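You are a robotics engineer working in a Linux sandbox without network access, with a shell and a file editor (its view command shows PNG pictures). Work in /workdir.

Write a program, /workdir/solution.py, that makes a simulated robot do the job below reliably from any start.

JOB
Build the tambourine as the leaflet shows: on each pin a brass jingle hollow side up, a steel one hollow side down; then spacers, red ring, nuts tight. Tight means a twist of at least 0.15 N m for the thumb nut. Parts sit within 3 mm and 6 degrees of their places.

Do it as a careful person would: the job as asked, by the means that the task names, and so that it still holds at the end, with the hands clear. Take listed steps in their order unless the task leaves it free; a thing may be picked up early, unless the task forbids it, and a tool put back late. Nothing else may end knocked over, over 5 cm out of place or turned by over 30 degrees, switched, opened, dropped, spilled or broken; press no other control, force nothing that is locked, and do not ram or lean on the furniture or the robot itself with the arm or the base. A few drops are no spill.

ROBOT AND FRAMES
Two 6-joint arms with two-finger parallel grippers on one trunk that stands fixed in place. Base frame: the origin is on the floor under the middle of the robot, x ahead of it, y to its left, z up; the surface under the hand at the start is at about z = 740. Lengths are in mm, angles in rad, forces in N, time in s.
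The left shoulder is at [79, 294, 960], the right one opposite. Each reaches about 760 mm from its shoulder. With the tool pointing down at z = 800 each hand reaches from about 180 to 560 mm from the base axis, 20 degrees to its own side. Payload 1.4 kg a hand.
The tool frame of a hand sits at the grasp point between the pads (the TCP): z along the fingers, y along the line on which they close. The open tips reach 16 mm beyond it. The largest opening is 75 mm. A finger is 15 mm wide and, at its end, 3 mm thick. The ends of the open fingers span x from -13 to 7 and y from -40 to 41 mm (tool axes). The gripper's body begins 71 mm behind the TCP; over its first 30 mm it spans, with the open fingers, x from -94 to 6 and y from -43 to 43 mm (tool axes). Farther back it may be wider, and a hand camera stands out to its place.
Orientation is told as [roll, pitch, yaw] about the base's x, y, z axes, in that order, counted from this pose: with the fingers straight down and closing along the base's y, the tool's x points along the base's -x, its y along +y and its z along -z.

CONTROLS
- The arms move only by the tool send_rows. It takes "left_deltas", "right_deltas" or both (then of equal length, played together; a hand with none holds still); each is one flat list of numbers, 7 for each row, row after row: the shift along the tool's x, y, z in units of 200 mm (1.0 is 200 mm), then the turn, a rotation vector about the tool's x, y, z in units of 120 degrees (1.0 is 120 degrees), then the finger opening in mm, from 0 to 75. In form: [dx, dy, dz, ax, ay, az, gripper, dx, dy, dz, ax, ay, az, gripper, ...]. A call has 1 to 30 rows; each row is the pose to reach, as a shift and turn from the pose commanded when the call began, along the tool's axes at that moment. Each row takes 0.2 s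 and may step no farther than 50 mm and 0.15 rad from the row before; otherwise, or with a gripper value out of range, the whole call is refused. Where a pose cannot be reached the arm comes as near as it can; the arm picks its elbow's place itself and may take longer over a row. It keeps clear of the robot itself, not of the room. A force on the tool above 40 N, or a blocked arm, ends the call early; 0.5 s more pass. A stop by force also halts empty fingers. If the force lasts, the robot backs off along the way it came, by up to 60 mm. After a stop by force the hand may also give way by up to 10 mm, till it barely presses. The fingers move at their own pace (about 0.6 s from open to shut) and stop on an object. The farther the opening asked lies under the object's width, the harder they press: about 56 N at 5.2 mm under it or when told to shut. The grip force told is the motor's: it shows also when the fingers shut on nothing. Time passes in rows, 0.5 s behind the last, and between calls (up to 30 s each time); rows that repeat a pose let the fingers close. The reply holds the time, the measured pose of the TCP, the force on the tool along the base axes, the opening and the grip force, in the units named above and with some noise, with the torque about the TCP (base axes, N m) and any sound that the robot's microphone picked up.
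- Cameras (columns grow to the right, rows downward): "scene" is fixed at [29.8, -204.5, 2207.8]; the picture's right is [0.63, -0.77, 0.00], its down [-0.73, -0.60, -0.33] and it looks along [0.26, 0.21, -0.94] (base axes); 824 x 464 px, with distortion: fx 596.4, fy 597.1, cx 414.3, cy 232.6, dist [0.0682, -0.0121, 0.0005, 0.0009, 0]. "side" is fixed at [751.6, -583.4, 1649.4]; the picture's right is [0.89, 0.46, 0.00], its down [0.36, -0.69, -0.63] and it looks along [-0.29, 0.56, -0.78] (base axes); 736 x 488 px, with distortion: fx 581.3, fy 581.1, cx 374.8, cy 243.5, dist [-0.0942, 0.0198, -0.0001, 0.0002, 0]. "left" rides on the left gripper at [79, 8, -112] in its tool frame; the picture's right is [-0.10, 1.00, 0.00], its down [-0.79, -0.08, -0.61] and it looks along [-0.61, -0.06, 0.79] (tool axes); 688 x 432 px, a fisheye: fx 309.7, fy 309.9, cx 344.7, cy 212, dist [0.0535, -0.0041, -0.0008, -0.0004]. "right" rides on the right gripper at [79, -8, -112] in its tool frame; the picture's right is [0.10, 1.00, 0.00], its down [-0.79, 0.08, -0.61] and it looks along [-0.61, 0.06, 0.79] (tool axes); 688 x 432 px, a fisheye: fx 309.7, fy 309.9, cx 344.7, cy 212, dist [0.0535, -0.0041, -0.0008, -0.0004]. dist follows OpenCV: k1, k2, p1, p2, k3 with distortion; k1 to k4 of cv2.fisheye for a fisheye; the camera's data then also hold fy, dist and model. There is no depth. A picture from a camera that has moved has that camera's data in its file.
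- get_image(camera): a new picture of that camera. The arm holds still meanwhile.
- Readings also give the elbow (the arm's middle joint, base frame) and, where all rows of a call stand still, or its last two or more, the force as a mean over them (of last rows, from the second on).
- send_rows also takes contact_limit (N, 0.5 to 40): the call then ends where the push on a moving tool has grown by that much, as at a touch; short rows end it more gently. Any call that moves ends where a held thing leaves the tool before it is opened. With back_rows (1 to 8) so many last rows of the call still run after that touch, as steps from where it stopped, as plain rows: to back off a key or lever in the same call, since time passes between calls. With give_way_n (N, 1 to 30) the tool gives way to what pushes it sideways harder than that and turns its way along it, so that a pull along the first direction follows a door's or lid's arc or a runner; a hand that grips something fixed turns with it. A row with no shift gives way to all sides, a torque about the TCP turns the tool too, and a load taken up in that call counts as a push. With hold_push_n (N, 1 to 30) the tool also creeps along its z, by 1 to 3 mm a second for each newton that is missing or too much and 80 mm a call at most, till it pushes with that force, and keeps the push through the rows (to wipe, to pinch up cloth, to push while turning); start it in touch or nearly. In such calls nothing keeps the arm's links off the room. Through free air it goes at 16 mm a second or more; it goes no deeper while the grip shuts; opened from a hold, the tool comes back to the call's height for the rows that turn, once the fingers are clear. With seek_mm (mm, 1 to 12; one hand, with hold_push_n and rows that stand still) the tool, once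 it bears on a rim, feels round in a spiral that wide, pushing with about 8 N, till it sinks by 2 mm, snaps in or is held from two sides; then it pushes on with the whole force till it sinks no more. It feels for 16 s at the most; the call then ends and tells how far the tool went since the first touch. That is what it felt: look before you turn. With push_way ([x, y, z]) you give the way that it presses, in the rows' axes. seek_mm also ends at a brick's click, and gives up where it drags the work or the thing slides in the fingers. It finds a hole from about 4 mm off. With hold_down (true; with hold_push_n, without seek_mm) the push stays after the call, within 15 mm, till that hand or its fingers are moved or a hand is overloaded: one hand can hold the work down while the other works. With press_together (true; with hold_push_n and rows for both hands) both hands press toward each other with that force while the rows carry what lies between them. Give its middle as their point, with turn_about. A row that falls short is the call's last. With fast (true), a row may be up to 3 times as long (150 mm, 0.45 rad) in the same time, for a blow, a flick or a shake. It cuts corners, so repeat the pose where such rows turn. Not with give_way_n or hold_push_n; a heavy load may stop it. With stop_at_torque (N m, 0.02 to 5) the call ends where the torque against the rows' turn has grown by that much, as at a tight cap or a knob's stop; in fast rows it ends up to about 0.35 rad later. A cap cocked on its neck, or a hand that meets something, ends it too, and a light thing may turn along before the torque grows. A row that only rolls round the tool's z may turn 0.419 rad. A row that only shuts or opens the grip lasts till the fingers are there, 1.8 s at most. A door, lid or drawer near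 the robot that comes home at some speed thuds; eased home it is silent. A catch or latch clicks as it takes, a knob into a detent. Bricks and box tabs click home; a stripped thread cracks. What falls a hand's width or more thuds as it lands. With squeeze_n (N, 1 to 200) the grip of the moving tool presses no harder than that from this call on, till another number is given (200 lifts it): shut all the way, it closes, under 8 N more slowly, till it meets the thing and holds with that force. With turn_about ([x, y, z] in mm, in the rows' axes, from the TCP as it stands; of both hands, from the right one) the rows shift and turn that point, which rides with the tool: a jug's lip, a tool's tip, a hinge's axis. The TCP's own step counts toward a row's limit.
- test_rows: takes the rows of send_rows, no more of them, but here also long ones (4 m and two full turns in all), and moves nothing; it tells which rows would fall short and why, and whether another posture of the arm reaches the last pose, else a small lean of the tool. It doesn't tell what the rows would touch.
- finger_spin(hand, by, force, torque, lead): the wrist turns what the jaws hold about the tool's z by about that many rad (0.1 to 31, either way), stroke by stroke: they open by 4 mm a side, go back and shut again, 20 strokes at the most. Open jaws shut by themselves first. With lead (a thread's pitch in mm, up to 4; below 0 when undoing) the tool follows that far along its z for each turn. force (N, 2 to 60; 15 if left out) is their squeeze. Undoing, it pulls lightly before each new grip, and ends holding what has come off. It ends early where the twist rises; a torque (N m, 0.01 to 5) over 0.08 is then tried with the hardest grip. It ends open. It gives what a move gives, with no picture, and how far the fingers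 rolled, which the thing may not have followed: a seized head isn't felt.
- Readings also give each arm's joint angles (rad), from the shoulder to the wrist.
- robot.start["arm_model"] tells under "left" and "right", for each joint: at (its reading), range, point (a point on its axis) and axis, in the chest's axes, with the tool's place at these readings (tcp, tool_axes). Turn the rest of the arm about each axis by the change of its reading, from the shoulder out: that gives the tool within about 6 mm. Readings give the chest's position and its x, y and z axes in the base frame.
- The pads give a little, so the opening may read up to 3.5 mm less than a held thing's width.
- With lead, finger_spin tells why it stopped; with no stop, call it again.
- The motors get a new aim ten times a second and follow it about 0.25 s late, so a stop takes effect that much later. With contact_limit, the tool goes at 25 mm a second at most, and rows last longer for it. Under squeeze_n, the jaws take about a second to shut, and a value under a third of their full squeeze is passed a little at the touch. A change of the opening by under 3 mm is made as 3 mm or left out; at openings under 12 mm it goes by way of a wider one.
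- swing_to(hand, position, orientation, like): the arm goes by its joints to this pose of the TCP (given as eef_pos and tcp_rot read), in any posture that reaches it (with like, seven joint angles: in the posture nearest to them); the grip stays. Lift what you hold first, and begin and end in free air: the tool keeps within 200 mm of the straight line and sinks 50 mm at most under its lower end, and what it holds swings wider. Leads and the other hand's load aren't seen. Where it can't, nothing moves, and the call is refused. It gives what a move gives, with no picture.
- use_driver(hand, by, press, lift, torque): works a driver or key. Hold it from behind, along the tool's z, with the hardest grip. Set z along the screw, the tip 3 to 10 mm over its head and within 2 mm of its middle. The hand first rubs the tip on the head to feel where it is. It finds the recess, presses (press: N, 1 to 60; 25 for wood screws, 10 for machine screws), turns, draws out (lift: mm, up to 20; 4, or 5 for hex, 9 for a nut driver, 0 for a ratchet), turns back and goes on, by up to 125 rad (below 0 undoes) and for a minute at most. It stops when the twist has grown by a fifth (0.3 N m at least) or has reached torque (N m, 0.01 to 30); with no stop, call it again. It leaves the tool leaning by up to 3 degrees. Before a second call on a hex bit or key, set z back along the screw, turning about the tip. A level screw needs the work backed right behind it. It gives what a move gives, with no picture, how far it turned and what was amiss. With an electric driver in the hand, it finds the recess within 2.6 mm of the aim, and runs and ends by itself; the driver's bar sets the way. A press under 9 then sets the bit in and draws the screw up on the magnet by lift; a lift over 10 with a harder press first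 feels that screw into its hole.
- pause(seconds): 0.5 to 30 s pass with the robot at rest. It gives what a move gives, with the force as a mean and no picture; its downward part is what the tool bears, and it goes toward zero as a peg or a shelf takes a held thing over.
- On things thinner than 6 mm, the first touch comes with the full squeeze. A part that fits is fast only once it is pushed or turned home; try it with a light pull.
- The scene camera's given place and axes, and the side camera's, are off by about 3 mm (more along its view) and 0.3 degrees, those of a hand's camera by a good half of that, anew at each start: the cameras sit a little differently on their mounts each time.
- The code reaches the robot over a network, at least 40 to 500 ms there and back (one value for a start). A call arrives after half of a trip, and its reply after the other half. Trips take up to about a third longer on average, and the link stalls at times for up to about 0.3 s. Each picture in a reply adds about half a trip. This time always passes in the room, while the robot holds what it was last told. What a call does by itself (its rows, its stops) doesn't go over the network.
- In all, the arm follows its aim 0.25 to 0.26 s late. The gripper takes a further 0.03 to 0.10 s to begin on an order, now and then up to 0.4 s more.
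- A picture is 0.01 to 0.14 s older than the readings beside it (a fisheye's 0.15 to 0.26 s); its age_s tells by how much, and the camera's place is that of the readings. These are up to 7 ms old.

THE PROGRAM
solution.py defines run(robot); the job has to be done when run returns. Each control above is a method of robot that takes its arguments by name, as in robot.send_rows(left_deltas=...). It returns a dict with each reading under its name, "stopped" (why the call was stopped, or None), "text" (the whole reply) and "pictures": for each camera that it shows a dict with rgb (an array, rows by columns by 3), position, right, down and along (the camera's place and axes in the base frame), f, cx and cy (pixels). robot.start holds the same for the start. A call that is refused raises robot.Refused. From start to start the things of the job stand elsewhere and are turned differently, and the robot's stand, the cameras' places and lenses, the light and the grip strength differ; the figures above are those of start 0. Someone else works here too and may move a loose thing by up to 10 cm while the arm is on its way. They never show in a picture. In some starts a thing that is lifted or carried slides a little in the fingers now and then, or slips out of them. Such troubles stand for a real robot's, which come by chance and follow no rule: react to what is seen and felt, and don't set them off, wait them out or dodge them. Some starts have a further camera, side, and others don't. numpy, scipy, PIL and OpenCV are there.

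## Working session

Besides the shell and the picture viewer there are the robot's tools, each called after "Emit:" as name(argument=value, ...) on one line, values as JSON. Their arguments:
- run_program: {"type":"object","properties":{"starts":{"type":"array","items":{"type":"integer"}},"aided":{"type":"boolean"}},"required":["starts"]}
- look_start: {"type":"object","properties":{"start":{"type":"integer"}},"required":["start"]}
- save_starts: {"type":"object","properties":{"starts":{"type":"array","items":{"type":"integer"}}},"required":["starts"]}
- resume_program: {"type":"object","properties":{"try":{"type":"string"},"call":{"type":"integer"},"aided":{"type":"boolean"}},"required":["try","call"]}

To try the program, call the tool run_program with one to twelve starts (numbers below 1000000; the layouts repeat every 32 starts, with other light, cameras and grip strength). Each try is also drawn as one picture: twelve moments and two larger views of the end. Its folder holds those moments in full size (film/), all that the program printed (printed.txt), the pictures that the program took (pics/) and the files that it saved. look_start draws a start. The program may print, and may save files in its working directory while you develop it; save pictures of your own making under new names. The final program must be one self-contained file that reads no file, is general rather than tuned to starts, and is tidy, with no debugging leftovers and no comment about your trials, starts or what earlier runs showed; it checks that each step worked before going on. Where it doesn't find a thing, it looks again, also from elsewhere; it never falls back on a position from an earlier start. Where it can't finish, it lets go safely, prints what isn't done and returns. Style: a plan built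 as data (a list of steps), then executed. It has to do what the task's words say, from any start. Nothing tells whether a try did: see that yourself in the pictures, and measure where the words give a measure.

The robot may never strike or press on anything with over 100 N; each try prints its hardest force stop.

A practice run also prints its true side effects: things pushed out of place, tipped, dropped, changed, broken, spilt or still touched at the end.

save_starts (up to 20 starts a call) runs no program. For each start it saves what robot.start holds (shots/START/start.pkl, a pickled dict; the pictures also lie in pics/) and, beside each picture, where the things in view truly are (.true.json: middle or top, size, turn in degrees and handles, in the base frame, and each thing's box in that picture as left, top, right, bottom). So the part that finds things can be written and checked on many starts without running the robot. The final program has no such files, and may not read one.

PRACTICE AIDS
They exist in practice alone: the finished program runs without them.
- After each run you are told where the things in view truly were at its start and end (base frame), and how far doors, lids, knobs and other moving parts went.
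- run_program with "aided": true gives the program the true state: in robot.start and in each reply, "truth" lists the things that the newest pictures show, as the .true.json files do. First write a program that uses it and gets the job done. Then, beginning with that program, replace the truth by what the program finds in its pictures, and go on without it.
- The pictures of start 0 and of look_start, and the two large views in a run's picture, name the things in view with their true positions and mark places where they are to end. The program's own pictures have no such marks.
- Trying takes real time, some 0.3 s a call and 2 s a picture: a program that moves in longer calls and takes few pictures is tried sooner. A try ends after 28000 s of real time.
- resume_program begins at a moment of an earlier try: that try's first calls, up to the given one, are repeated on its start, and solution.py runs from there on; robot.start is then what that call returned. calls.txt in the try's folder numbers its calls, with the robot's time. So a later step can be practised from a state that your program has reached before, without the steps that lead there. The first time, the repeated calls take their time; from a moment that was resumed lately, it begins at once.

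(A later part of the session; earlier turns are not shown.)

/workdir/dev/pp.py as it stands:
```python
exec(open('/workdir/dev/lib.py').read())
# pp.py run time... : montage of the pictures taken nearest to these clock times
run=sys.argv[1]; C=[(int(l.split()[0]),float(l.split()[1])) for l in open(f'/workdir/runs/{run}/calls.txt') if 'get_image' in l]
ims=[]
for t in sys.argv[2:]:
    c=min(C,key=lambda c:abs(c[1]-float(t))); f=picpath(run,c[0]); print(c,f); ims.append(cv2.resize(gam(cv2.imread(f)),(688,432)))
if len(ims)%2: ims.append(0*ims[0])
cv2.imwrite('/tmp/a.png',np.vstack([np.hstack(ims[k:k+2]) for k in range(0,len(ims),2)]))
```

```bash
cd /workdir; sed -n '/STEP screw a nut tight on stud 6 0/,$p' runs/046_start154/log.txt | grep -v "approach\|nudge" | sed "s/'brass jingle.*'spacer'/... spacer/" | cut -c1-190 | head -150
```

```text
1637 STEP screw a nut tight on stud 6 0 call 771
1648    lying 0.83 76 [-1.3  0.2  2.2]
1648    lying 0.82 75 [13.2  0.6  2.4]
1648   fetch left nut [725. 590.] lean 1.03 0.83 76 [0.7 0.3 1.6] None
1652    lying 0.57 52 [-0.7  2.7 -1.1]
1652   around [ 1.  -2.6  0.1]
1656    lying 0.59 54 [ 1.1 -1.3  0.4]
1656   around [-1.7  0.9  0. ]
1660   touch -0.7 [-1.7 -1.2  2.3]
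1660    lying 0.58 43 [ 0.8  2.8 -0.9]
1662   closed 13.3 [ 6.9  0.3 16. ]
1663   put nut [468. 464. 740.] lean 0.84 0 depth 14.2 heading -0.00
1692   block [90.5 95.8 84.4]
1714   block [78.7 76.7 73.8]
1714    lying 0.73 67 [-1.1  1.9 -5.7]
1714    lying 0.92 85 [-0.3 -0.8 -1.7]
1714    lying 0.92 85 [-1.5 -1.   1.8]
1714   inspected 0.92 [469.7 464.3 749.5] [  0.  -0. 100.]
1722    lying 0.74 68 [-1.2 -0.1  2. ]
1722   around [0.5 0.8 0. ]
1725   touch -0.1 [-2.9 -1.   1.3]
1725    lying 0.7 37 [-1.8 -0.8  2.4]
1728   closed 23.2 [-0.8 -0.4  6.2]
1735     held 0.77 27 [-0.8  0.1  6.2] [-2.5 -3.2]
1735     ring 0.93 242 3 [ 0.3 -2.2 -0.2] [-0.2  0.1  0.1]
1735    hover [66.6 -5.4 28.3] [ 8.  -4.9 22.3]
1739    dip 9 [-0.3 -0.6 -2.1] [-1.5  0.2  6.2]
1740    dip 13 [-0.8 -0.9 -2.5] [-0.9  1.4  7.1]
1740    contact [-0.8 -0.9 -2.5] 0.71 25 [ 0.2 -0.3  0.1] depth -0.2
1747    stroke 25 6 0.0 [ 0.4 -0.5  5.3] [-4.  0.  4.] False
1757     ring 0.99 128 2 [-0.2  0.5 -0.4] [-0.1 -0.  -0.1]
1757    nut 0.14 13 [-0.1  0.2 55.2] [-0.9  1.7 11.6] [335.6 121.7 739.6] yaw 10.8
1757    nut 0.88 81 [-0.1  1.9 57. ] [-2.3  2.6  9.7] [335.6 121.7 739.6] yaw 10.8
1766    stroke 28 6 0.0 [-0.5 -1.3  2. ] [-8. -4.  2.] False
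1776     ring 0.92 136 2 [ 0.   0.4 -1. ] [-0.1  0.   0. ]
1776    nut 0.02 2 [ 0.   0.1 57.8] [ 1.3 -2.1 12.9] [335.6 122.2 739. ] yaw 10.8
1776    nut 0.08 7 [ 0.8 -0.9 56.3] [ 1.7 -3.3 14.4] [335.6 122.2 739. ] yaw 10.8
1776    nut 0.14 13 [-0.1  0.1 46.3] [ 1.3 -2.  24.4] [335.6 122.2 739. ] yaw 10.8
1776    nut 0.2 18 [-0.7 -0.1 47.2] [ 1.8 -1.6 23.5] [335.6 122.2 739. ] yaw 10.8
1776    nut 0.11 10 [-0.1  0.  47.2] [ 1.4 -2.  23.5] [335.6 122.2 739. ] yaw 10.8
1776    nut 0.17 16 [-1.1 -0.7 48.7] [ 2.5 -1.6 22. ] [335.6 122.2 739. ] yaw 10.8
1776    nut 0.02 2 [ 0.1  0.  56.8] [ 1.3 -2.2 13.8] [335.6 122.2 739. ] yaw 10.8
1776    nut 0.07 6 [ 0.7 -0.6 55.8] [ 1.5 -3.1 14.9] [335.6 122.2 739. ] yaw 10.8
1776 TROUBLE no nut shows on stud 6 
1776 STEP screw a nut tight on stud 6 1 call 832
1780 overview {'red ring': [[336.0, 126.0]]}
1797     ring 0.91 299 4 [ 0.5  0.1 -0.2] [-0.1  0.1  0.1]
1797   seated nut 6 0.13 12 [2.  0.5 0.5] brass 0.00 None
1797     ring 0.91 212 3 [ 0.7  0.3 -0.4] [-0.1 -0.   0. ]
1797   seated nut 6 0.12 11 [-3.7  0.6 -0.5] brass 0.00 None
1797     ring 0.86 191 4 [ 0.5 -1.2  0. ] [-0.2 -0.  -0.3]
1797   seated nut 6 0.17 16 [-4.4  5.   0. ] brass 0.00 None
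1804 overview {'red ring': [[336.0, 126.0]]}
1804   fallen [([222.0, -518.0], 0.53), ([296.0, 42.0], 0.52), ([282.0, 236.0], 0.48), ([434.0, 180.0], 0.46)]
1822   block [118.1 116.7 100.8]
1828   block [100.8 103.5 115.2]
1828    lying 0.6 0 [-13.8  11.5   0. ]
1828    lying 0.6 0 [-13.1   9.    0. ]
1828    lying 0.6 0 [-11.2  18.3   0. ]
1828   inspected 0.6 [268.8  58.  751.6] [-50.   86.6   0. ]
1832    lying 0.6 0 [ 1.2 21.2  0. ]
1832   around [  5.4 -25.2   0.2]
1836    lying 0.6 0 [-6.7 20.8  0. ]
1836   around [  5.2 -23.8   0.1]
1838 ADRIFT left stopped in row 6 (left hand): the held thing left the tool; the commanded pose is now the measured one "ght_elbow: [37.9, -282.0, 1219.9]\nleft joints allow a turn about the
1838 TROUBLE the left hand stopped: stopped in row 6 (left hand): the held thing left the tool; the commanded pose is now the measured one 
1838 STEP screw a nut tight on stud 6 2 call 857
1846 overview {'red ring': [[331.0, 124.0]]}
1863     ring 0.95 313 5 [-5.8 -1.  -0.2] [-0.1  0.1 -0.6]
1863   seated nut 6 0.13 12 [1.1 1.4 0.2] brass 0.00 None
1863     ring 0.95 221 3 [ 0.7 -0.2 -0.2] [-0.1 -0.1 -0.2]
1863   seated nut 6 0.0 0 [0. 0. 0.] brass 0.00 None
1863     ring 0.91 196 3 [ 0.1 -0.3  0.2] [-0.2  0.  -0.2]
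1863   seated nut 6 0.24 22 [ 0.3  6.  -0.9] brass 0.00 None
1869 overview {'red ring': [[331.0, 124.0]]}
1869   fallen [([296.0, 24.0], 0.63), ([222.0, -518.0], 0.53), ([278.0, 236.0], 0.48), ([430.0, 176.0], 0.47)]
1887   block [112.4 111.2  96.8]
1894   block [100.2 102.4 114.3]
1894    lying 0.6 0 [-11.   15.5   0. ]
1894    lying 0.6 0 [-8.  11.9  0. ]
1894    lying 0.6 0 [-10.3  18.3   0. ]
1894   inspected 0.6 [265.6  52.4 751.6] [-64.3  76.6  -0. ]
1900    lying 0.6 0 [-5.6 11.8  0. ]
1900   around [  9.9 -11.4   0.2]
1904 TROUBLE the left hand is held up on its way to [248.  80. 757.] 
1904 STEP screw a nut tight on stud 6 3 call 882
1909 overview {'red ring': [[331.0, 124.0]]}
1926     ring 0.94 308 6 [-0.3  0.  -0.1] [-0.2 -0.   0.2]
1926   seated nut 6 0.12 11 [1.7 1.1 0.3] brass 0.00 None
1926     ring 0.95 219 4 [ 0.5  1.  -0.1] [-0.1 -0.   0.1]
1926   seated nut 6 0.0 0 [0. 0. 0.] brass 0.00 None
1926     ring 0.95 202 4 [-0.3 -1.2  0.1] [-0.2  0.  -0.4]
1926   seated nut 6 0.25 23 [-0.8  6.3 -0.9] brass 0.00 None
1933 overview {'red ring': [[331.0, 124.0]]}
1933   fallen [([296.0, 24.0], 0.64), ([222.0, -518.0], 0.53), ([430.0, 176.0], 0.48), ([278.0, 236.0], 0.48)]
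1951   block [112.9 111.4  97.6]
1957   block [101.3 103.9 115.1]
1957    lying 0.6 0 [-13.   14.5   0. ]
1957    lying 0.6 0 [-7.2 12.6  0. ]
1957    lying 0.6 0 [-10.3  18.2   0. ]
1957   inspected 0.6 [266.8  50.9 751.6] [-34.2  94.    0. ]
1960 ADRIFT left stopped in row 10 (left hand): the force on the tool passed its limit at 40 N (the readings are from after the stop); the commanded pose is now the measured one '4]\nchest p
1960 TROUBLE the left hand stopped: stopped in row 10 (left hand): the force on the tool passed its limit at 40 N (the readings are from after the stop); the commanded pose is now the measur
1960 STEP screw a nut tight on stud 6 4 call 904
1968 overview {'red ring': [[331.0, 123.0]]}
1986     ring 0.94 307 6 [-1.1  0.1 -0.1] [-0.1  0.  -0. ]
1986   seated nut 6 0.1 9 [-0.6  1.5 -0.1] brass 0.00 None
1986     ring 0.96 221 4 [ 0.1 -0.5 -0.1] [-0.1 -0.  -0.1]
1986   seated nut 6 0.0 0 [0. 0. 0.] brass 0.00 None
1986     ring 0.92 191 4 [0.8 0.  0.2] [-0.2  0.  -0.2]
1986   seated nut 6 0.24 22 [ 0.2  6.4 -0.8] brass 0.00 None
1992 overview {'red ring': [[330.0, 123.0]]}
1992   fallen [([296.0, 24.0], 0.62), ([220.0, -516.0], 0.53), ([430.0, 176.0], 0.49), ([278.0, 236.0], 0.48)]
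2011   block [114.6 112.9  98.1]
2017   block [101.2 103.7 115.3]
2017    lying 0.6 0 [-13.2  13.4   0. ]
2017    lying 0.6 0 [-9.5 10.9  0. ]
2017    lying 0.6 0 [-10.3  18.2   0. ]
2017   inspected 0.6 [265.7  52.6 751.6] [-64.3  76.6  -0. ]
2031    lying 0.6 0 [20.1 -2.8  0. ]
2031   around [-16.3   9.3   0.1]
2036    lying 0.6 0 [  7.4 -11.3   0. ]
2036   around [-12.6   5.9  -0. ]
2040    lying 0.6 0 [16.  -9.5  0. ]
2040   around [-17.3   8.7   0. ]
2045    lying 0.6 0 [17.1 -6.4  0. ]
2045   around [-19.2   7.7   0. ]
2050 TROUBLE the right hand is held up on its way to [317.  34. 762.] 
2050 STEP screw a nut tight on stud 6 5 call 937
2057 overview {'red ring': [[330.0, 123.0]]}
2074     ring 0.93 301 5 [-1.4 -0.3 -0.2] [-0.2  0.1  0.3]
2074   seated nut 6 0.12 11 [0.  1.7 0.1] brass 0.00 None
2074     ring 0.95 219 4 [0.7 0.1 0. ] [-0.1 -0.  -0. ]
2074   seated nut 6 0.0 0 [0. 0. 0.] brass 0.00 None
2074     ring 0.9 187 4 [ 0.2 -0.7  0.2] [-0.2  0.1 -0.3]
2074   seated nut 6 0.23 21 [ 0.6  7.  -0.6] brass 0.00 None
2081 overview {'red ring': [[330.0, 123.0]]}
2081   fallen [([296.0, 24.0], 0.6), ([222.0, -518.0], 0.54), ([430.0, 176.0], 0.48), ([278.0, 234.0], 0.48)]
2099   block [116.5 115.2  98.4]
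2105   block [101.1 103.3 115.3]
2105    lying 0.6 0 [-13.1  13.4   0. ]
2105    lying 0.6 0 [-9.5 11.   0. ]
2105    lying 0.6 0 [-10.2  18.2   0. ]
2105   inspected 0.6 [265.2  52.1 751.6] [-64.3  76.6  -0. ]
2119    lying 0.6 0 [20.3 -2.6  0. ]
2119   around [-18.    5.6   0.1]
2124    lying 0.6 0 [ 14.4 -11.5   0. ]
2124   around [-16.8   9.5  -0. ]
2128    lying 0.6 0 [16.4 -9.2  0. ]
2128   around [-17.3   8.9   0. ]
```

```bash
cd /workdir; python dev/pp.py 046_start154 1714 1725 1735 1740 1757 1776 1797 1822
```

```text
(803, 1713.6) /workdir/runs/046_start154/pics/863_left.png
(809, 1725.4) /workdir/runs/046_start154/pics/869_left.png
(813, 1734.9) /workdir/runs/046_start154/pics/873_left.png
(817, 1740.4) /workdir/runs/046_start154/pics/877_left.png
(824, 1756.8) /workdir/runs/046_start154/pics/884_left.png
(832, 1775.8) /workdir/runs/046_start154/pics/893_left.png
(841, 1797.3) /workdir/runs/046_start154/pics/902_left.png
(850, 1821.6) /workdir/runs/046_start154/pics/911_left.png
```

View /tmp/a.png

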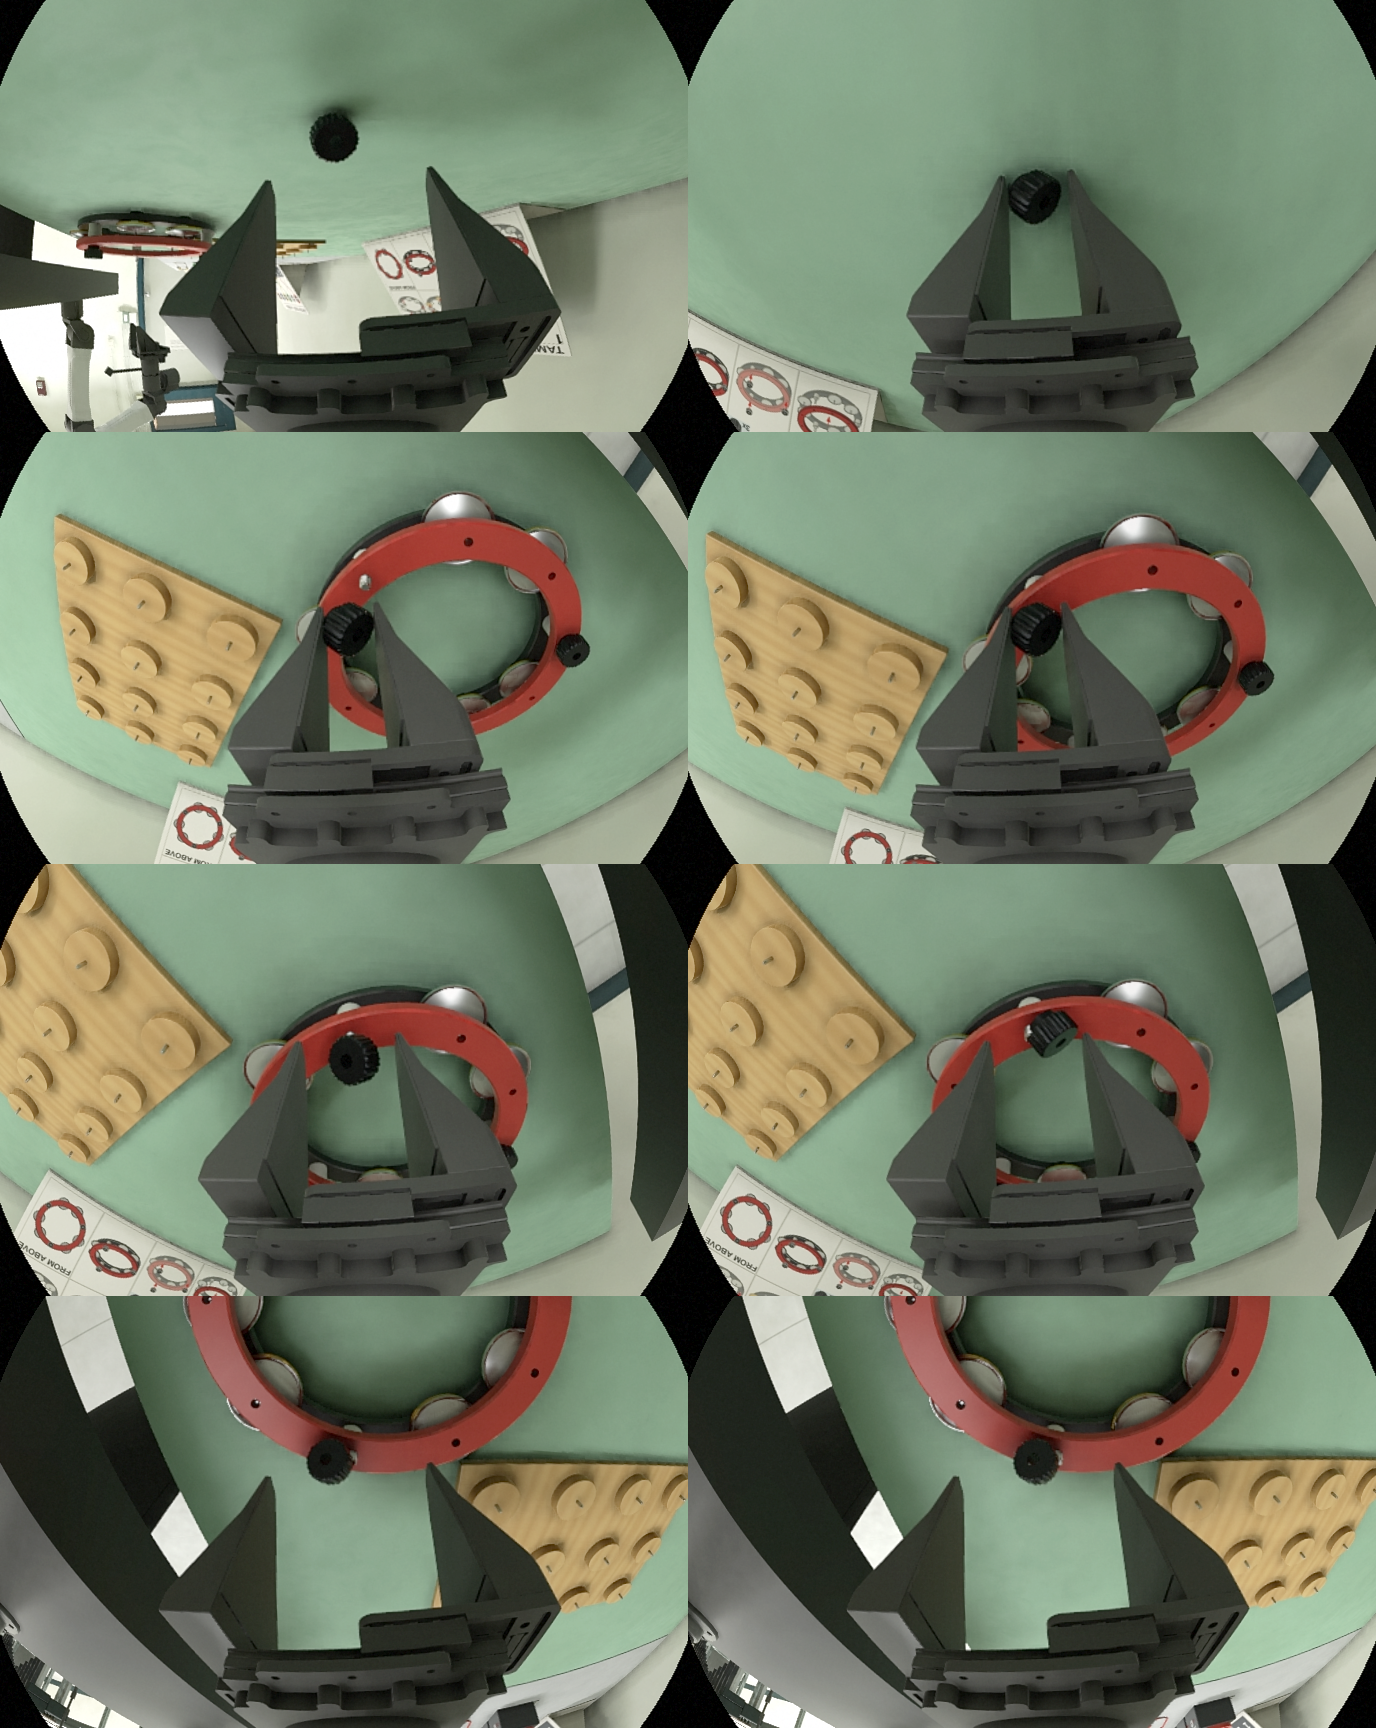

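```bash
cd /workdir; sed -n '/STEP screw a nut tight on stud 0 0/,/STEP screw a nut tight on stud 3/p' runs/046_start68/log.txt | grep -v "approach\|nudge\|   ring" | sed "s/'brass jingle.*'spacer'/... spacer/" | cut -c1-150 | awk '/twist/{n++; if(n%6) next} {print}' | head -150
```

```text
930 STEP screw a nut tight on stud 0 0 call 490
934    lying 1.0 92 [-3.8  0.9 -3.4]
934    lying 1.0 92 [ 1.8 -0.6 -3.4]
934   fetch left nut [368. 282.] lean 0.0 1.0 92 [-4.6  1.  -1.7] None
938    lying 0.92 85 [ 0.9  1.  -1.2]
938   around [ 0.  -1.6  0. ]
942   touch 1.5 [-0.2  0.5  5.3]
942    lying 0.96 51 [-0.   0.2 -1.5]
944   closed 22.2 [0.1 1.6 7. ]
951     held 1.37 32 [0.1 0.3 7. ] [-2.4 -1.4]
951    hover [47.8 -0.2 50.2] [ 4.8 -3.  21.8]
956    dip 9 [-0.4 -0.1 -2.1] [-2.3  1.6  4.6]
957    dip 13 [-0.9 -0.3 -2.1] [-3.4  1.9  6.1]
957    contact [-0.9 -0.3 -2.1] 1.0 33 [ 0.1  0.1 -0.3] depth 0.0
965    stroke 29 6 0.0 [ 1.7 -0.1  8.5] [-26. -13.   2.] False
977    nut 0.99 91 [ 0.4 -0.  52.7] [-0.2 -1.  14.4] [335.1  14.5 739. ] yaw 14.5
983    stroke 8 6 0.0 [ 2.1 -1.4 11.1] [53. 13.  2.] False
995    nut 0.92 85 [ 0.1 -0.  52.5] [ 1.2  2.2 12.1] [338.8  13.8 740.7] yaw 15.8
1000    stroke 8 6 0.0 [0.4 0.7 6.5] [-57. -38.   2.] False
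1013    nut 0.98 90 [ 0.4 -0.  52.3] [-0.1  3.3 13.7] [335.   18.1 739.2] yaw 14.5
1017    nut 0.92 85 [ 0.3 -0.1 52.4] [ 0.3 -0.2 12.9] [334.5  17.9 739. ] yaw 14.4
1023    stroke 7 6 0.0 [0.  0.5 6.9] [52. 39.  6.] False
1035    nut 0.96 88 [ 0.2  0.  52.7] [-1.6  2.7 12.6] [338.3  16.6 740.7] yaw 14.7
1040    stroke 9 6 0.0 [ 1.  -0.4  5.9] [-19. -16.   0.] False
1048    nut 0.87 80 [ 0.2 -0.2 52.4] [ 0.2  0.2 14.1] [338.   16.5 740.7] yaw 14.5
1053    stroke 8 6 0.0 [1.2 1.5 6.3] [-58. -34.   1.] False
1066    nut 0.99 91 [ 0.4 -0.2 51.7] [-0.9  3.4 17.1] [335.   20.  739.1] yaw 13.9
1069    nut 0.96 88 [ 0.4 -0.2 51.7] [ 1.9 -2.2 13.3] [334.5  18.9 739.1] yaw 13.9
1075    stroke 7 6 0.0 [-0.4  1.   7.4] [39. 29.  4.] False
1087    nut 0.9 83 [ 0.3 -0.  52.2] [-0.4  4.8  9.4] [339.5  19.6 740.9] yaw 14.1
1091    nut 0.89 82 [ 0.1 -0.  52.1] [-0.3  0.4 14.3] [339.9  18.9 740.8] yaw 14.1
1096    stroke 9 6 0.0 [0.9 1.6 4.6] [-56. -32.   4.] False
1109    nut 0.96 88 [ 0.4 -0.1 51.4] [-2.1  3.3 16.4] [337.2  25.  739. ] yaw 12.0
1113    nut 0.98 90 [ 0.5 -0.1 51.3] [ 1.5  0.5 13.2] [336.3  24.7 738.8] yaw 11.9
1118    stroke 7 6 0.0 [ 1.2 -1.4  9.9] [47. 32.  6.] False
1130    nut 0.86 79 [ 0.3  0.  52. ] [-0.9  4.7 11.4] [340.8  23.9 740.6] yaw 12.3
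1134    nut 0.88 81 [ 0.7 -0.3 52.1] [-3.4  2.5  9.6] [340.9  24.2 739.5] yaw 12.3
1138    nut 0.89 82 [ 0.2  0.  51.7] [-1.9  0.1 12. ] [342.7  21.7 741.1] yaw 12.1
1144    stroke 9 6 0.0 [0.5 1.5 6. ] [-42. -39.   7.] False
1156    nut 0.98 82 [ 0.5 -0.2 51.2] [-2.4  6.1 16.3] [337.9  26.8 739.1] yaw 11.4
1160    nut 0.95 87 [ 0.5 -0.2 51.1] [ 1.   0.1 13.4] [337.7  26.6 739. ] yaw 11.3
1165    stroke 7 6 0.0 [-0.3  0.9  6.4] [45. 25.  7.] False
1177    nut 0.91 84 [ 0.3 -0.  51.7] [-0.5  2.7 11.9] [341.8  25.8 740.6] yaw 11.9
1182    stroke 9 1.5 [-7.6 -2.6  0. ] [ 4.1 -0.1  2.1] [-5. 12.  3.] False
1186 TROUBLE the nut on stud 0 does not get tight 
1186 STEP screw a nut tight on stud 0 1 call 622
1192 overview {'pin ring': [[169.0, -472.0]], 'steel jingle': [[212.0, 294.0]], 'nut': [[452.0, 447.0], [508.0, 437.0]]}
1200    nut 0.92 85 [ 0.5 -0.2 50.8] [-0.4  5.6 16.5] [337.1  28.2 739. ] yaw 12.1
1204    nut 0.89 82 [ 0.6 -0.3 50.8] [ 0.2 -0.1 12.8] [336.8  28.  739. ] yaw 12.1
1210    stroke 7 6 0.0 [-1.1  0.3  6.4] [51. 33.  5.] False
1222    nut 0.85 78 [ 0.4  0.1 51.7] [-2.   2.4 12.6] [341.9  25.9 740.6] yaw 12.4
1228    stroke 10 6 0.0 [ 0.4 -1.3  5.8] [-25. -37.   2.] False
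1240    nut 0.92 85 [ 0.6 -0.1 51. ] [ 0.4  2.8 12.2] [336.4  28.  738.9] yaw 12.2
1246    stroke 7 6 0.0 [-1.5  0.2  6.8] [15. 23.  4.] False
1258    nut 0.95 87 [ 0.4  0.1 50.7] [-2.3  3.3 11.7] [341.   26.9 740.4] yaw 11.9
1262    nut 0.91 84 [ 0.4  0.2 50.6] [-1.8  0.7 12.5] [342.7  25.2 740.9] yaw 11.9
1268    stroke 10 6 0.0 [1.2 1.5 6. ] [-51. -47.  -2.] False
1276    nut 0.86 79 [ 0.3 -0.  50.2] [ 0.7  1.7 13.2] [343.   31.1 740.4] yaw 8.7
1281    stroke 7 6 0.0 [0.4 1.9 7.5] [-44. -39.   5.] False
1289    nut 0.79 73 [ 0.3  0.  50.3] [-1.   1.2 12.5] [344.3  32.3 740.7] yaw 7.9
1294    stroke 7 1.5 [-7.   2.6  0. ] [ 4.2 -1.9  2.1] [-11.  21.   5.] False
1302    nut 0.88 81 [ 0.5 -0.  50.1] [-0.  -0.6 13.4] [343.8  32.1 740.4] yaw 8.0
1308    stroke 7 1.5 [-6.8  2.7  0. ] [ 3.4 -1.1  2. ] [-5. 14.  5.] False
1316    nut 0.82 75 [ 0.4  0.  49.8] [-0.6  0.1 13.6] [344.2  32.4 740.6] yaw 7.5
1321    stroke 7 10 0.0 [-0.3  0.7 10.6] [-41. -31.   1.] False
1328    nut 0.87 80 [ 0.4  0.  49.6] [-0.1  0.8 13. ] [344.7  32.2 740.6] yaw 7.4
1334    stroke 7 10 0.0 [-0.8  0.2  9.3] [-67. -38.   3.] False
1346    nut 0.98 90 [ 0.5 -0.1 50.1] [-1.6  4.8 13.2] [340.9  35.7 739. ] yaw 7.2
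1350    nut 0.87 80 [ 0.5 -0.2 50. ] [ 1.4 -0.3 12.7] [340.   34.9 738.8] yaw 7.0
1355    stroke 7 10 0.0 [ 0.3 -0.2 10.8] [41. 33.  0.] False
1363    nut 0.96 88 [ 0.5 -0.1 49.9] [-3.6  1.3 12.2] [340.4  37.4 739. ] yaw 8.4
1367    nut 0.91 84 [ 0.5 -0.2 49.8] [ 1.2 -0.9 13. ] [339.9  37.  738.9] yaw 8.3
1372    stroke 8 10 0.0 [ 1.6  0.5 13.1] [44. 13.  4.] False
1380    nut 0.87 80 [ 0.4 -0.  50. ] [-6.   1.3 13.5] [339.6  40.3 738.6] yaw 10.2
1384    nut 0.93 86 [ 0.5 -0.2 49.7] [-0.5  1.1 14. ] [339.3  40.5 738.9] yaw 10.4
1389 ADRIFT left stopped in row 4 (left hand): the torque grew by the amount asked; the commanded pose is now the measured one "7.0, -290.1, 1222.0]\n
1389    stroke 9 10 0.0 [1.4 1.4 1.6] [-30. -38.  -4.] True
1401    twist 0.06 29 [-0.1  0.7 16.7] [ 0.8 -0.2  1. ]
1409 TROUBLE the nut on stud 0 does not get tight 
1409 STEP screw a nut tight on stud 0 2 call 751
1413 overview {'pin ring': [[169.0, -472.0]], 'steel jingle': [[212.0, 294.0]], 'nut': [[452.0, 447.0], [508.0, 437.0]]}
1422    nut 0.88 81 [ 0.6 -0.3 49.5] [-0.5 -0.7 17.9] [339.7  40.9 739. ] yaw 10.3
1426    nut 0.95 87 [ 0.6 -0.2 49.6] [ 0.1  1.1 13.3] [339.6  40.2 738.7] yaw 10.2
1433    stroke 10 10 0.0 [-0.3  1.3 11.5] [21. 20.  4.] False
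1445    nut 0.9 83 [ 0.4  0.1 50.1] [ 3.5  5.1 13.7] [343.6  41.  740.2] yaw 12.5
1449    nut 0.92 85 [ 0.5  0.1 50. ] [ 0.4  0.  13.5] [344.6  40.9 740.5] yaw 12.5
1454    stroke 11 10 0.0 [1.1 0.5 8.9] [-41. -41.   1.] False
1462    nut 0.88 81 [ 0.4  0.1 49.8] [ 1.1 -0.1 13.3] [345.   40.7 740.7] yaw 12.4
1468    stroke 10 10 0.0 [0.2 1.4 9.2] [-52. -42.   7.] False
1476    nut 0.88 81 [ 0.2  0.  49.3] [ 1.5 -0.2 14.1] [345.1  41.3 740.4] yaw 12.2
1482    stroke 10 10 0.0 [0.4 1.  9.8] [-44. -40.   3.] False
1490    nut 0.95 87 [ 0.2 -0.  49.1] [ 0.2 -1.4 13.6] [345.4  40.6 740.4] yaw 12.0
1496    stroke 10 10 0.0 [1.6 0.5 9.5] [-52. -40.   6.] False
1504    nut 0.91 84 [ 0.1 -0.  49. ] [-0.   2.  13.3] [347.   44.2 740.4] yaw 9.8
1509    stroke 10 10 0.0 [0.7 0.4 9.8] [-32. -34.   2.] False
1517    nut 0.91 84 [ 0.2 -0.  48.5] [ 0.4 -0.5 14.3] [346.8  43.8 740.5] yaw 9.8
1522    stroke 9 10 0.0 [0.4 0.3 9.6] [-29. -36.   0.] False
1530    nut 0.89 82 [ 0.1  0.  48.4] [-0.3 -0.3 14.3] [347.4  43.5 740.6] yaw 9.6
1536    stroke 9 10 0.0 [1.6 0.5 9. ] [-38. -37.   1.] False
1543    nut 0.86 79 [-0.1 -0.2 48.4] [ 1.1  0.7 14.5] [347.9  44.2 740.4] yaw 9.8
1549    stroke 9 10 0.0 [ 0.3 -0.7 10.4] [ -5. -31.   1.] False
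1556    nut 0.86 79 [-0.  -0.1 48.4] [-0.7  0.3 12.9] [347.2  43.3 740.4] yaw 9.5
1562    stroke 9 10 0.0 [-0.5  1.1 10.3] [-44. -36.   3.] False
1570    nut 0.93 86 [ 0.1 -0.  47.8] [-0.2  0.3 14.1] [347.8  43.3 740.4] yaw 9.1
1575    stroke 9 10 0.0 [ 0.6  1.1 10.3] [-43. -37.   1.] False
1588    nut 0.92 84 [ 0.2 -0.2 46.9] [-1.8  5.7 16.6] [343.3  45.9 738.8] yaw 9.2
1592    nut 0.93 86 [ 0.3 -0.2 46.9] [ 0.4  0.  14.3] [342.7  45.2 739. ] yaw 9.0
1598 ADRIFT left stopped in row 8 (left hand): the torque grew by the amount asked; the commanded pose is now the measured one "bow: [47.0, -290.1, 12
1598    stroke 8 10 0.0 [ 1.7 -0.1  1.4] [ -4. -10. -13.] True
1614    nut 0.86 79 [-0.  -0.1 48. ] [-3.7  4.2 10.8] [348.7  42.9 740.3] yaw 8.9
1618    nut 0.87 80 [-0.  -0.1 48. ] [-5.1  2.  11.5] [350.8  40.8 740.7] yaw 8.8
1622    nut 0.87 80 [-0.1 -0.  48.1] [-4.9  3.6  8.7] [355.4  37.4 741.5] yaw 8.8
1622 TROUBLE the left hand cannot reach [441.  51. 802.] 
1622 STEP screw a nut tight on stud 0 3 call 870
1627 ADRIFT left stopped in row 14 (left hand): the arm was blocked; the commanded pose is now the measured one "ow: [47.0, -290.1, 1222.0]\nleft join
1627 TROUBLE the left hand stopped: stopped in row 14 (left hand): the arm was blocked; the commanded pose is now the measured one 
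1627 STEP screw a nut tight on stud 0 4 call 872
1627 overview {'steel jingle': [[213.0, 293.0]], 'nut': [[452.0, 447.0], [508.0, 437.0]]}
1639    nut 0.92 68 [ 0.1  0.  48. ] [ 5.4 -8.7 17.4] [347.5  43.4 740.8] yaw 8.9
1643    nut 0.76 70 [ 0.1 -0.1 48. ] [ 1.8 -1.9 12.8] [345.3  45.3 739.6] yaw 8.9
1647 ADRIFT left stopped in row 3 (left hand): the torque grew by the amount asked; the commanded pose is now the measured one "2.0]\nleft joints allo
1647    stroke 6 10 0.0 [1. 3. 0.] [  0.  24. -21.] True
1651    twist 0.24 63 [ 2.5 -0.7 14.1] [-3.2  0.8 -0.3]
1663 SAVED 22 call 898
1663 STEP screw a nut tight on stud 3 0 call 898
```

```bash
cd /workdir; wc -l src/*; cat src/15_parts.py; grep -n "WORKTOP" src/*
```

```text
   116 src/10_geometry.py
    37 src/15_parts.py
    90 src/20_view.py
    85 src/25_spot.py
   332 src/30_fit.py
   124 src/35_fallen.py
   378 src/40_arm.py
   305 src/50_bench.py
   604 src/60_job.py
   270 src/70_rings.py
   140 src/80_nuts.py
   107 src/90_plan.py
  2588 total


# ------------------------------------------------------------------------------- the parts (in mm)

TABLE = 740.0
WORKTOP = 165.0, 850.0, 720.0  # nearest and farthest x, and widest y, at which parts are looked for
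MIDDLE = np.array([500.0, 50.0, TABLE])
BOARD, BOSS, PEG = 9.0, 18.0, 25.0  # heights of the board on which the jingles are kept, its bosses and pegs
CROSSING = 832.0  # height at which a hand passes over everything
NEAREST_WALL = 630.0  # the wall on the left is at least so far off
RING_OUT, RING_IN, BOLT_CIRCLE = 98.0, 76.0, 87.0
BLACK_HEIGHT, RED_HEIGHT = 12.0, 10.0
BLACK_BEVEL, RED_BEVEL = 1.5, 2.3
STUD_RADIUS, STUD_TOP = 3.0, 47.0
PIN_RADIUS, PIN_TOP = 1.5, 34.7
POST_STEP = 2 * np.pi / 9
STUDS, PINS = (0, 3, 6), (1, 2, 4, 5, 7, 8)
RED_SEAT = 28.0
JINGLE_HEIGHT = 5.0

# A round part's origin is the middle of the wall that the fingers hold. Its wall is twice `half` high and
# the lower mouth of its hole lies `mouth` above the origin. The origin lies `stored` above the board or mat
# where the part is kept, `fallen` above the bare mat, and `seat` above the table in the tambourine. `tip` is
# the height of the post that it goes on; with its mouth `sink` lower than that, it is on the post.
Part = namedtuple("Part", "radius half mouth stored fallen seat tip sink")
PARTS = {
    "brass jingle": Part(22.5, 0.9, -4.4, 13.1, 4.1, 16.2, PIN_TOP, 4.5),
    "steel jingle": Part(22.5, 0.9, 3.1, 9.9, 0.9, 18.2, PIN_TOP, 3.5),
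    "spacer": Part(8.0, 8.0, -8.0, 8.0, 8.0, 20.0, STUD_TOP, 4.5),
    "nut": Part(11.6, 5.0, -9.5, 9.5, 9.5, 47.5, STUD_TOP, 1.9),
}
NUT = PARTS["nut"]
NUT_STARTED = STUD_TOP - NUT.mouth - 3.3  # height of a nut that rests on the start of its thread
# Height above the origin at which a part's hole shows, and the hole's radius.
EYES = {"brass jingle": (-3.7, 2.4), "steel jingle": (4.0, 2.4), "spacer": (7.8, 3.5), "nut": (5.6, 3.3)}
# The cylinders (radius, lowest and highest z) that make up a spacer and a nut.
BODIES = {"spacer": [(7.8, -7.8, 7.8)], "nut": [(11.4, -4.8, 4.8), (7.0, -9.5, 0.0)]}
src/15_parts.py:6:WORKTOP = 165.0, 850.0, 720.0  # nearest and farthest x, and widest y, at which parts are looked for
src/25_spot.py:38:    return (points[..., 0] > WORKTOP[0]) & (points[..., 0] < WORKTOP[1]) & (np.abs(points[..., 1]) < WORKTOP[2])
```

```bash
cd /workdir; cat src/35_fallen.py
```

```text
# ---------------------------------------------------------------------- telling how a fallen part lies

def tilted(axis):
    """Axes whose z lies along this axis, reached by the shortest turn from upright."""
    across = np.cross(UP, axis) + [1e-9, 0, 0]
    return turn(across / norm(across) * np.arctan2(norm(across), axis[2]))


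def on_sight_line(view, point, z):
    """The point at height z that lies behind or before this one in the picture; a level sight line tells little."""
    sight = (point - view.p) / norm(point - view.p)
    return point + sight * (z - point[2]) * sight[2] / max(sight[2] ** 2, 0.16)


def holeness(view, radius):
    """How much each pixel looks like the middle of a hole with this radius (pixels)."""
    colour, contrast = np.log(cv2.GaussianBlur(view.image, (0, 0), 0.3 * radius) + 20), 0.8
    for step in np.round(1.7 * radius * ray(np.arange(8) * np.pi / 4)[:, :2]).astype(int):
        change = np.roll(colour, step, (0, 1)) - colour
        contrast = np.minimum(contrast, np.maximum(change[..., 0], np.minimum(2 * np.ptp(change, axis=2), 0.2)))
    return (np.sqrt(contrast) * view.free).astype(np.float32)


def small_holes(views, radius, place, reach, count):
    """Holes near a place that all the pictures show, the clearest first; each as a point for every picture."""
    maps = [holeness(view, radius * view.focal[0] / norm(place - view.p)) for view in views]
    grid = np.arange(-reach, reach + 1, 1.5)
    points = place + np.stack(np.meshgrid(grid, grid, np.arange(0, 44, 2.0)), -1).reshape(len(grid), -1, 3)
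    score = sum(sample(cv2.GaussianBlur(cv2.dilate(layer, np.ones((5, 5))), (0, 0), 1.5), view.pixels(points))
                for view, layer in zip(views, maps))
    sight = np.mean([(place - view.p) / norm(place - view.p) for view in views], axis=0)
    patch = np.stack(np.meshgrid(*[np.arange(-2.4, 2.5, 0.3)] * 2, [0]), -1).reshape(1, -1, 3)
    for _ in range(count):
        hole = points[np.unravel_index(score.argmax(), score.shape)]
        score[norm(np.cross(points - hole, sight), axis=2) < 10] = 0
        clear = [sample(layer, view.pixels(hole + patch))[0] for view, layer in zip(views, maps)]
        yield [hole + np.average(patch[0], 0, np.clip(one - 0.85 * one.max(), 1e-9, None)) for one in clear]


def rim_support(view, centres, axes, radius):
    """How well the picture shows edges along circles with these middles and axes."""
    first = np.cross(axes, [0, 1, 0])
    first /= norm(first, axis=1)[:, None]
    angles = np.arange(48)[:, None] * np.pi / 24
    pixels = view.pixels(centres[:, None] + radius * (
        np.cos(angles) * first[:, None] + np.sin(angles) * np.cross(axes, first)[:, None]))
    along = np.roll(pixels, 1, 1) - np.roll(pixels, -1, 1)
    along /= norm(along, axis=2)[..., None]
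    right, down = (sample(slope, pixels) for slope in view.slopes)
    across = (norm(right * along[..., 1:] - down * along[..., :1], axis=2)
              - norm(right * along[..., :1] + down * along[..., 1:], axis=2))
    free = sample(view.free, pixels)
    return (np.tanh(np.maximum(across, 0) / 0.12) * free).sum(1) / np.maximum(free.sum(1), 30)


def jingle_round(views, kind, holes, step):
    """The pose of the jingle that has its hole there: of all tilts and heights, those that its rim bears out."""
    leans = np.stack(np.meshgrid(*[np.arange(-0.7, 0.71, step)] * 2), -1).reshape(-1, 2)
    leans = leans[norm(leans, axis=1) < 0.72]
    axes = np.c_[leans, np.sqrt(1 - (leans ** 2).sum(1))]
    axes, radius, best = np.vstack([axes, -axes]), PARTS[kind].radius, Pose(holes[0])
    for z in np.arange(max(TABLE - 2, holes[0][2] - 10), holes[0][2] + 11, 40 * step):
        centres = [on_sight_line(view, hole, z) - EYES[kind][0] * axes for view, hole in zip(views, holes)]
        support = np.mean([0.7 * rim_support(view, middles, axes, radius)
                           + 0.3 * rim_support(view, middles, axes, radius - 2)
                           for view, middles in zip(views, centres)], axis=0)
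        if support.max() > best.share:
            best = Pose(np.mean(centres, axis=0)[support.argmax()], tilted(axes[support.argmax()]), support.max())
    return best


def in_all(views, kind, pose, spread, reaches):
    """A part's pose fitted to each of several pictures, and averaged."""
    fits = [see_part(view, kind, pose, spread, reaches) for view in views]
    shares = np.array([one.share for one in fits]) + 1e-3
    axis = np.average([one.R[:, 2] for one in fits], 0, shares ** 2)
    return Pose(np.average([one.t for one in fits], 0, shares ** 2), tilted(axis), shares.mean())


def fallen_jingle(views, kind, place, others):
    """The pose of a jingle that lies anyhow near a place and is none of the others, or None."""
    options = []
    for holes in small_holes(views, EYES[kind][1], place, 70, 10):
        brass = any(coverage(view, "brass", Pose(hole), 5, 14) > 0.3 for view, hole in zip(views, holes))
        if brass == (kind == "brass jingle"):
            pose = jingle_round(views, kind, holes, 0.1)
            known = any(gap(pose.t, other) < 12 for other in others)
            options.append((pose.share - gap(pose.t, place) / 400 - 0.4 * known, len(options), holes))
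    if not options or max(options)[0] < 0.3:
        return None
    pose = jingle_round(views, kind, max(options)[2], 0.05)
    fitted = in_all(views, kind, pose, [0.02, 0.02, 0.02, 4, 4, 4], (4, 3, 2, 2))
    return fitted if fitted.share > 0.6 else pose


def silhouette_match(view, kind, pose):
    """How much of the part's colour its silhouette covers, less what else, and where near the pose it does best."""
    rim = ray(np.arange(24) * np.pi / 12)
    middle, size, reach = np.round(view.pixels(pose.t)).astype(int), 44, 24
    shape = np.zeros((2 * size + 1, 2 * size + 1), np.float32)
    for radius, low, high in BODIES[kind]:
        corners = view.pixels(pose.place(np.vstack([radius * rim + low * UP, radius * rim + high * UP])))
        hull = cv2.convexHull(np.round(16 * (corners - middle + size)).astype(np.int32))
        cv2.fillConvexPoly(shape, hull, 1, shift=4)
    evidence = (2 * np.maximum(view.colours[LOOKS[kind][1]], 1 - view.colours["mat"]) - 1) * view.free
    patch = cv2.getRectSubPix(evidence.astype(np.float32), (2 * (size + reach) + 1,) * 2, middle.tolist())
    _, score, _, best = cv2.minMaxLoc(cv2.matchTemplate(patch, shape, cv2.TM_CCORR))
    rates = np.array([view.pixels(pose.t + step) - view.pixels(pose.t) for step in np.eye(3)[:2]]).T
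    area = np.pi * (PARTS[kind].radius * view.focal[0] / norm(pose.t - view.p)) ** 2
    return score / area, pose.t + [*np.linalg.solve(rates, np.subtract(best, reach)), 0]


def fallen_block(views, kind, place):
    """The pose of a spacer or nut that lies anyhow on the mat near a place."""
    part, options = PARTS[kind], []
    ways = [(UP, part.fallen), (-UP, part.half)] + [(axis, part.radius) for axis in ray(np.arange(36) * np.pi / 18)]
    for axis, height in ways:
        scores, places = zip(*(silhouette_match(view, kind, Pose(place + height * UP, tilted(axis))) for view in views))
        options.append(Pose(np.median(places, axis=0), tilted(axis), np.mean(scores)))
    options[0].share += 0.02  # more parts land upright than not
    say("  block", np.array([options[0].share, options[1].share, max(o.share for o in options[2:])]) * 100)  # DEV
    return max(options, key=lambda pose: pose.share)
```

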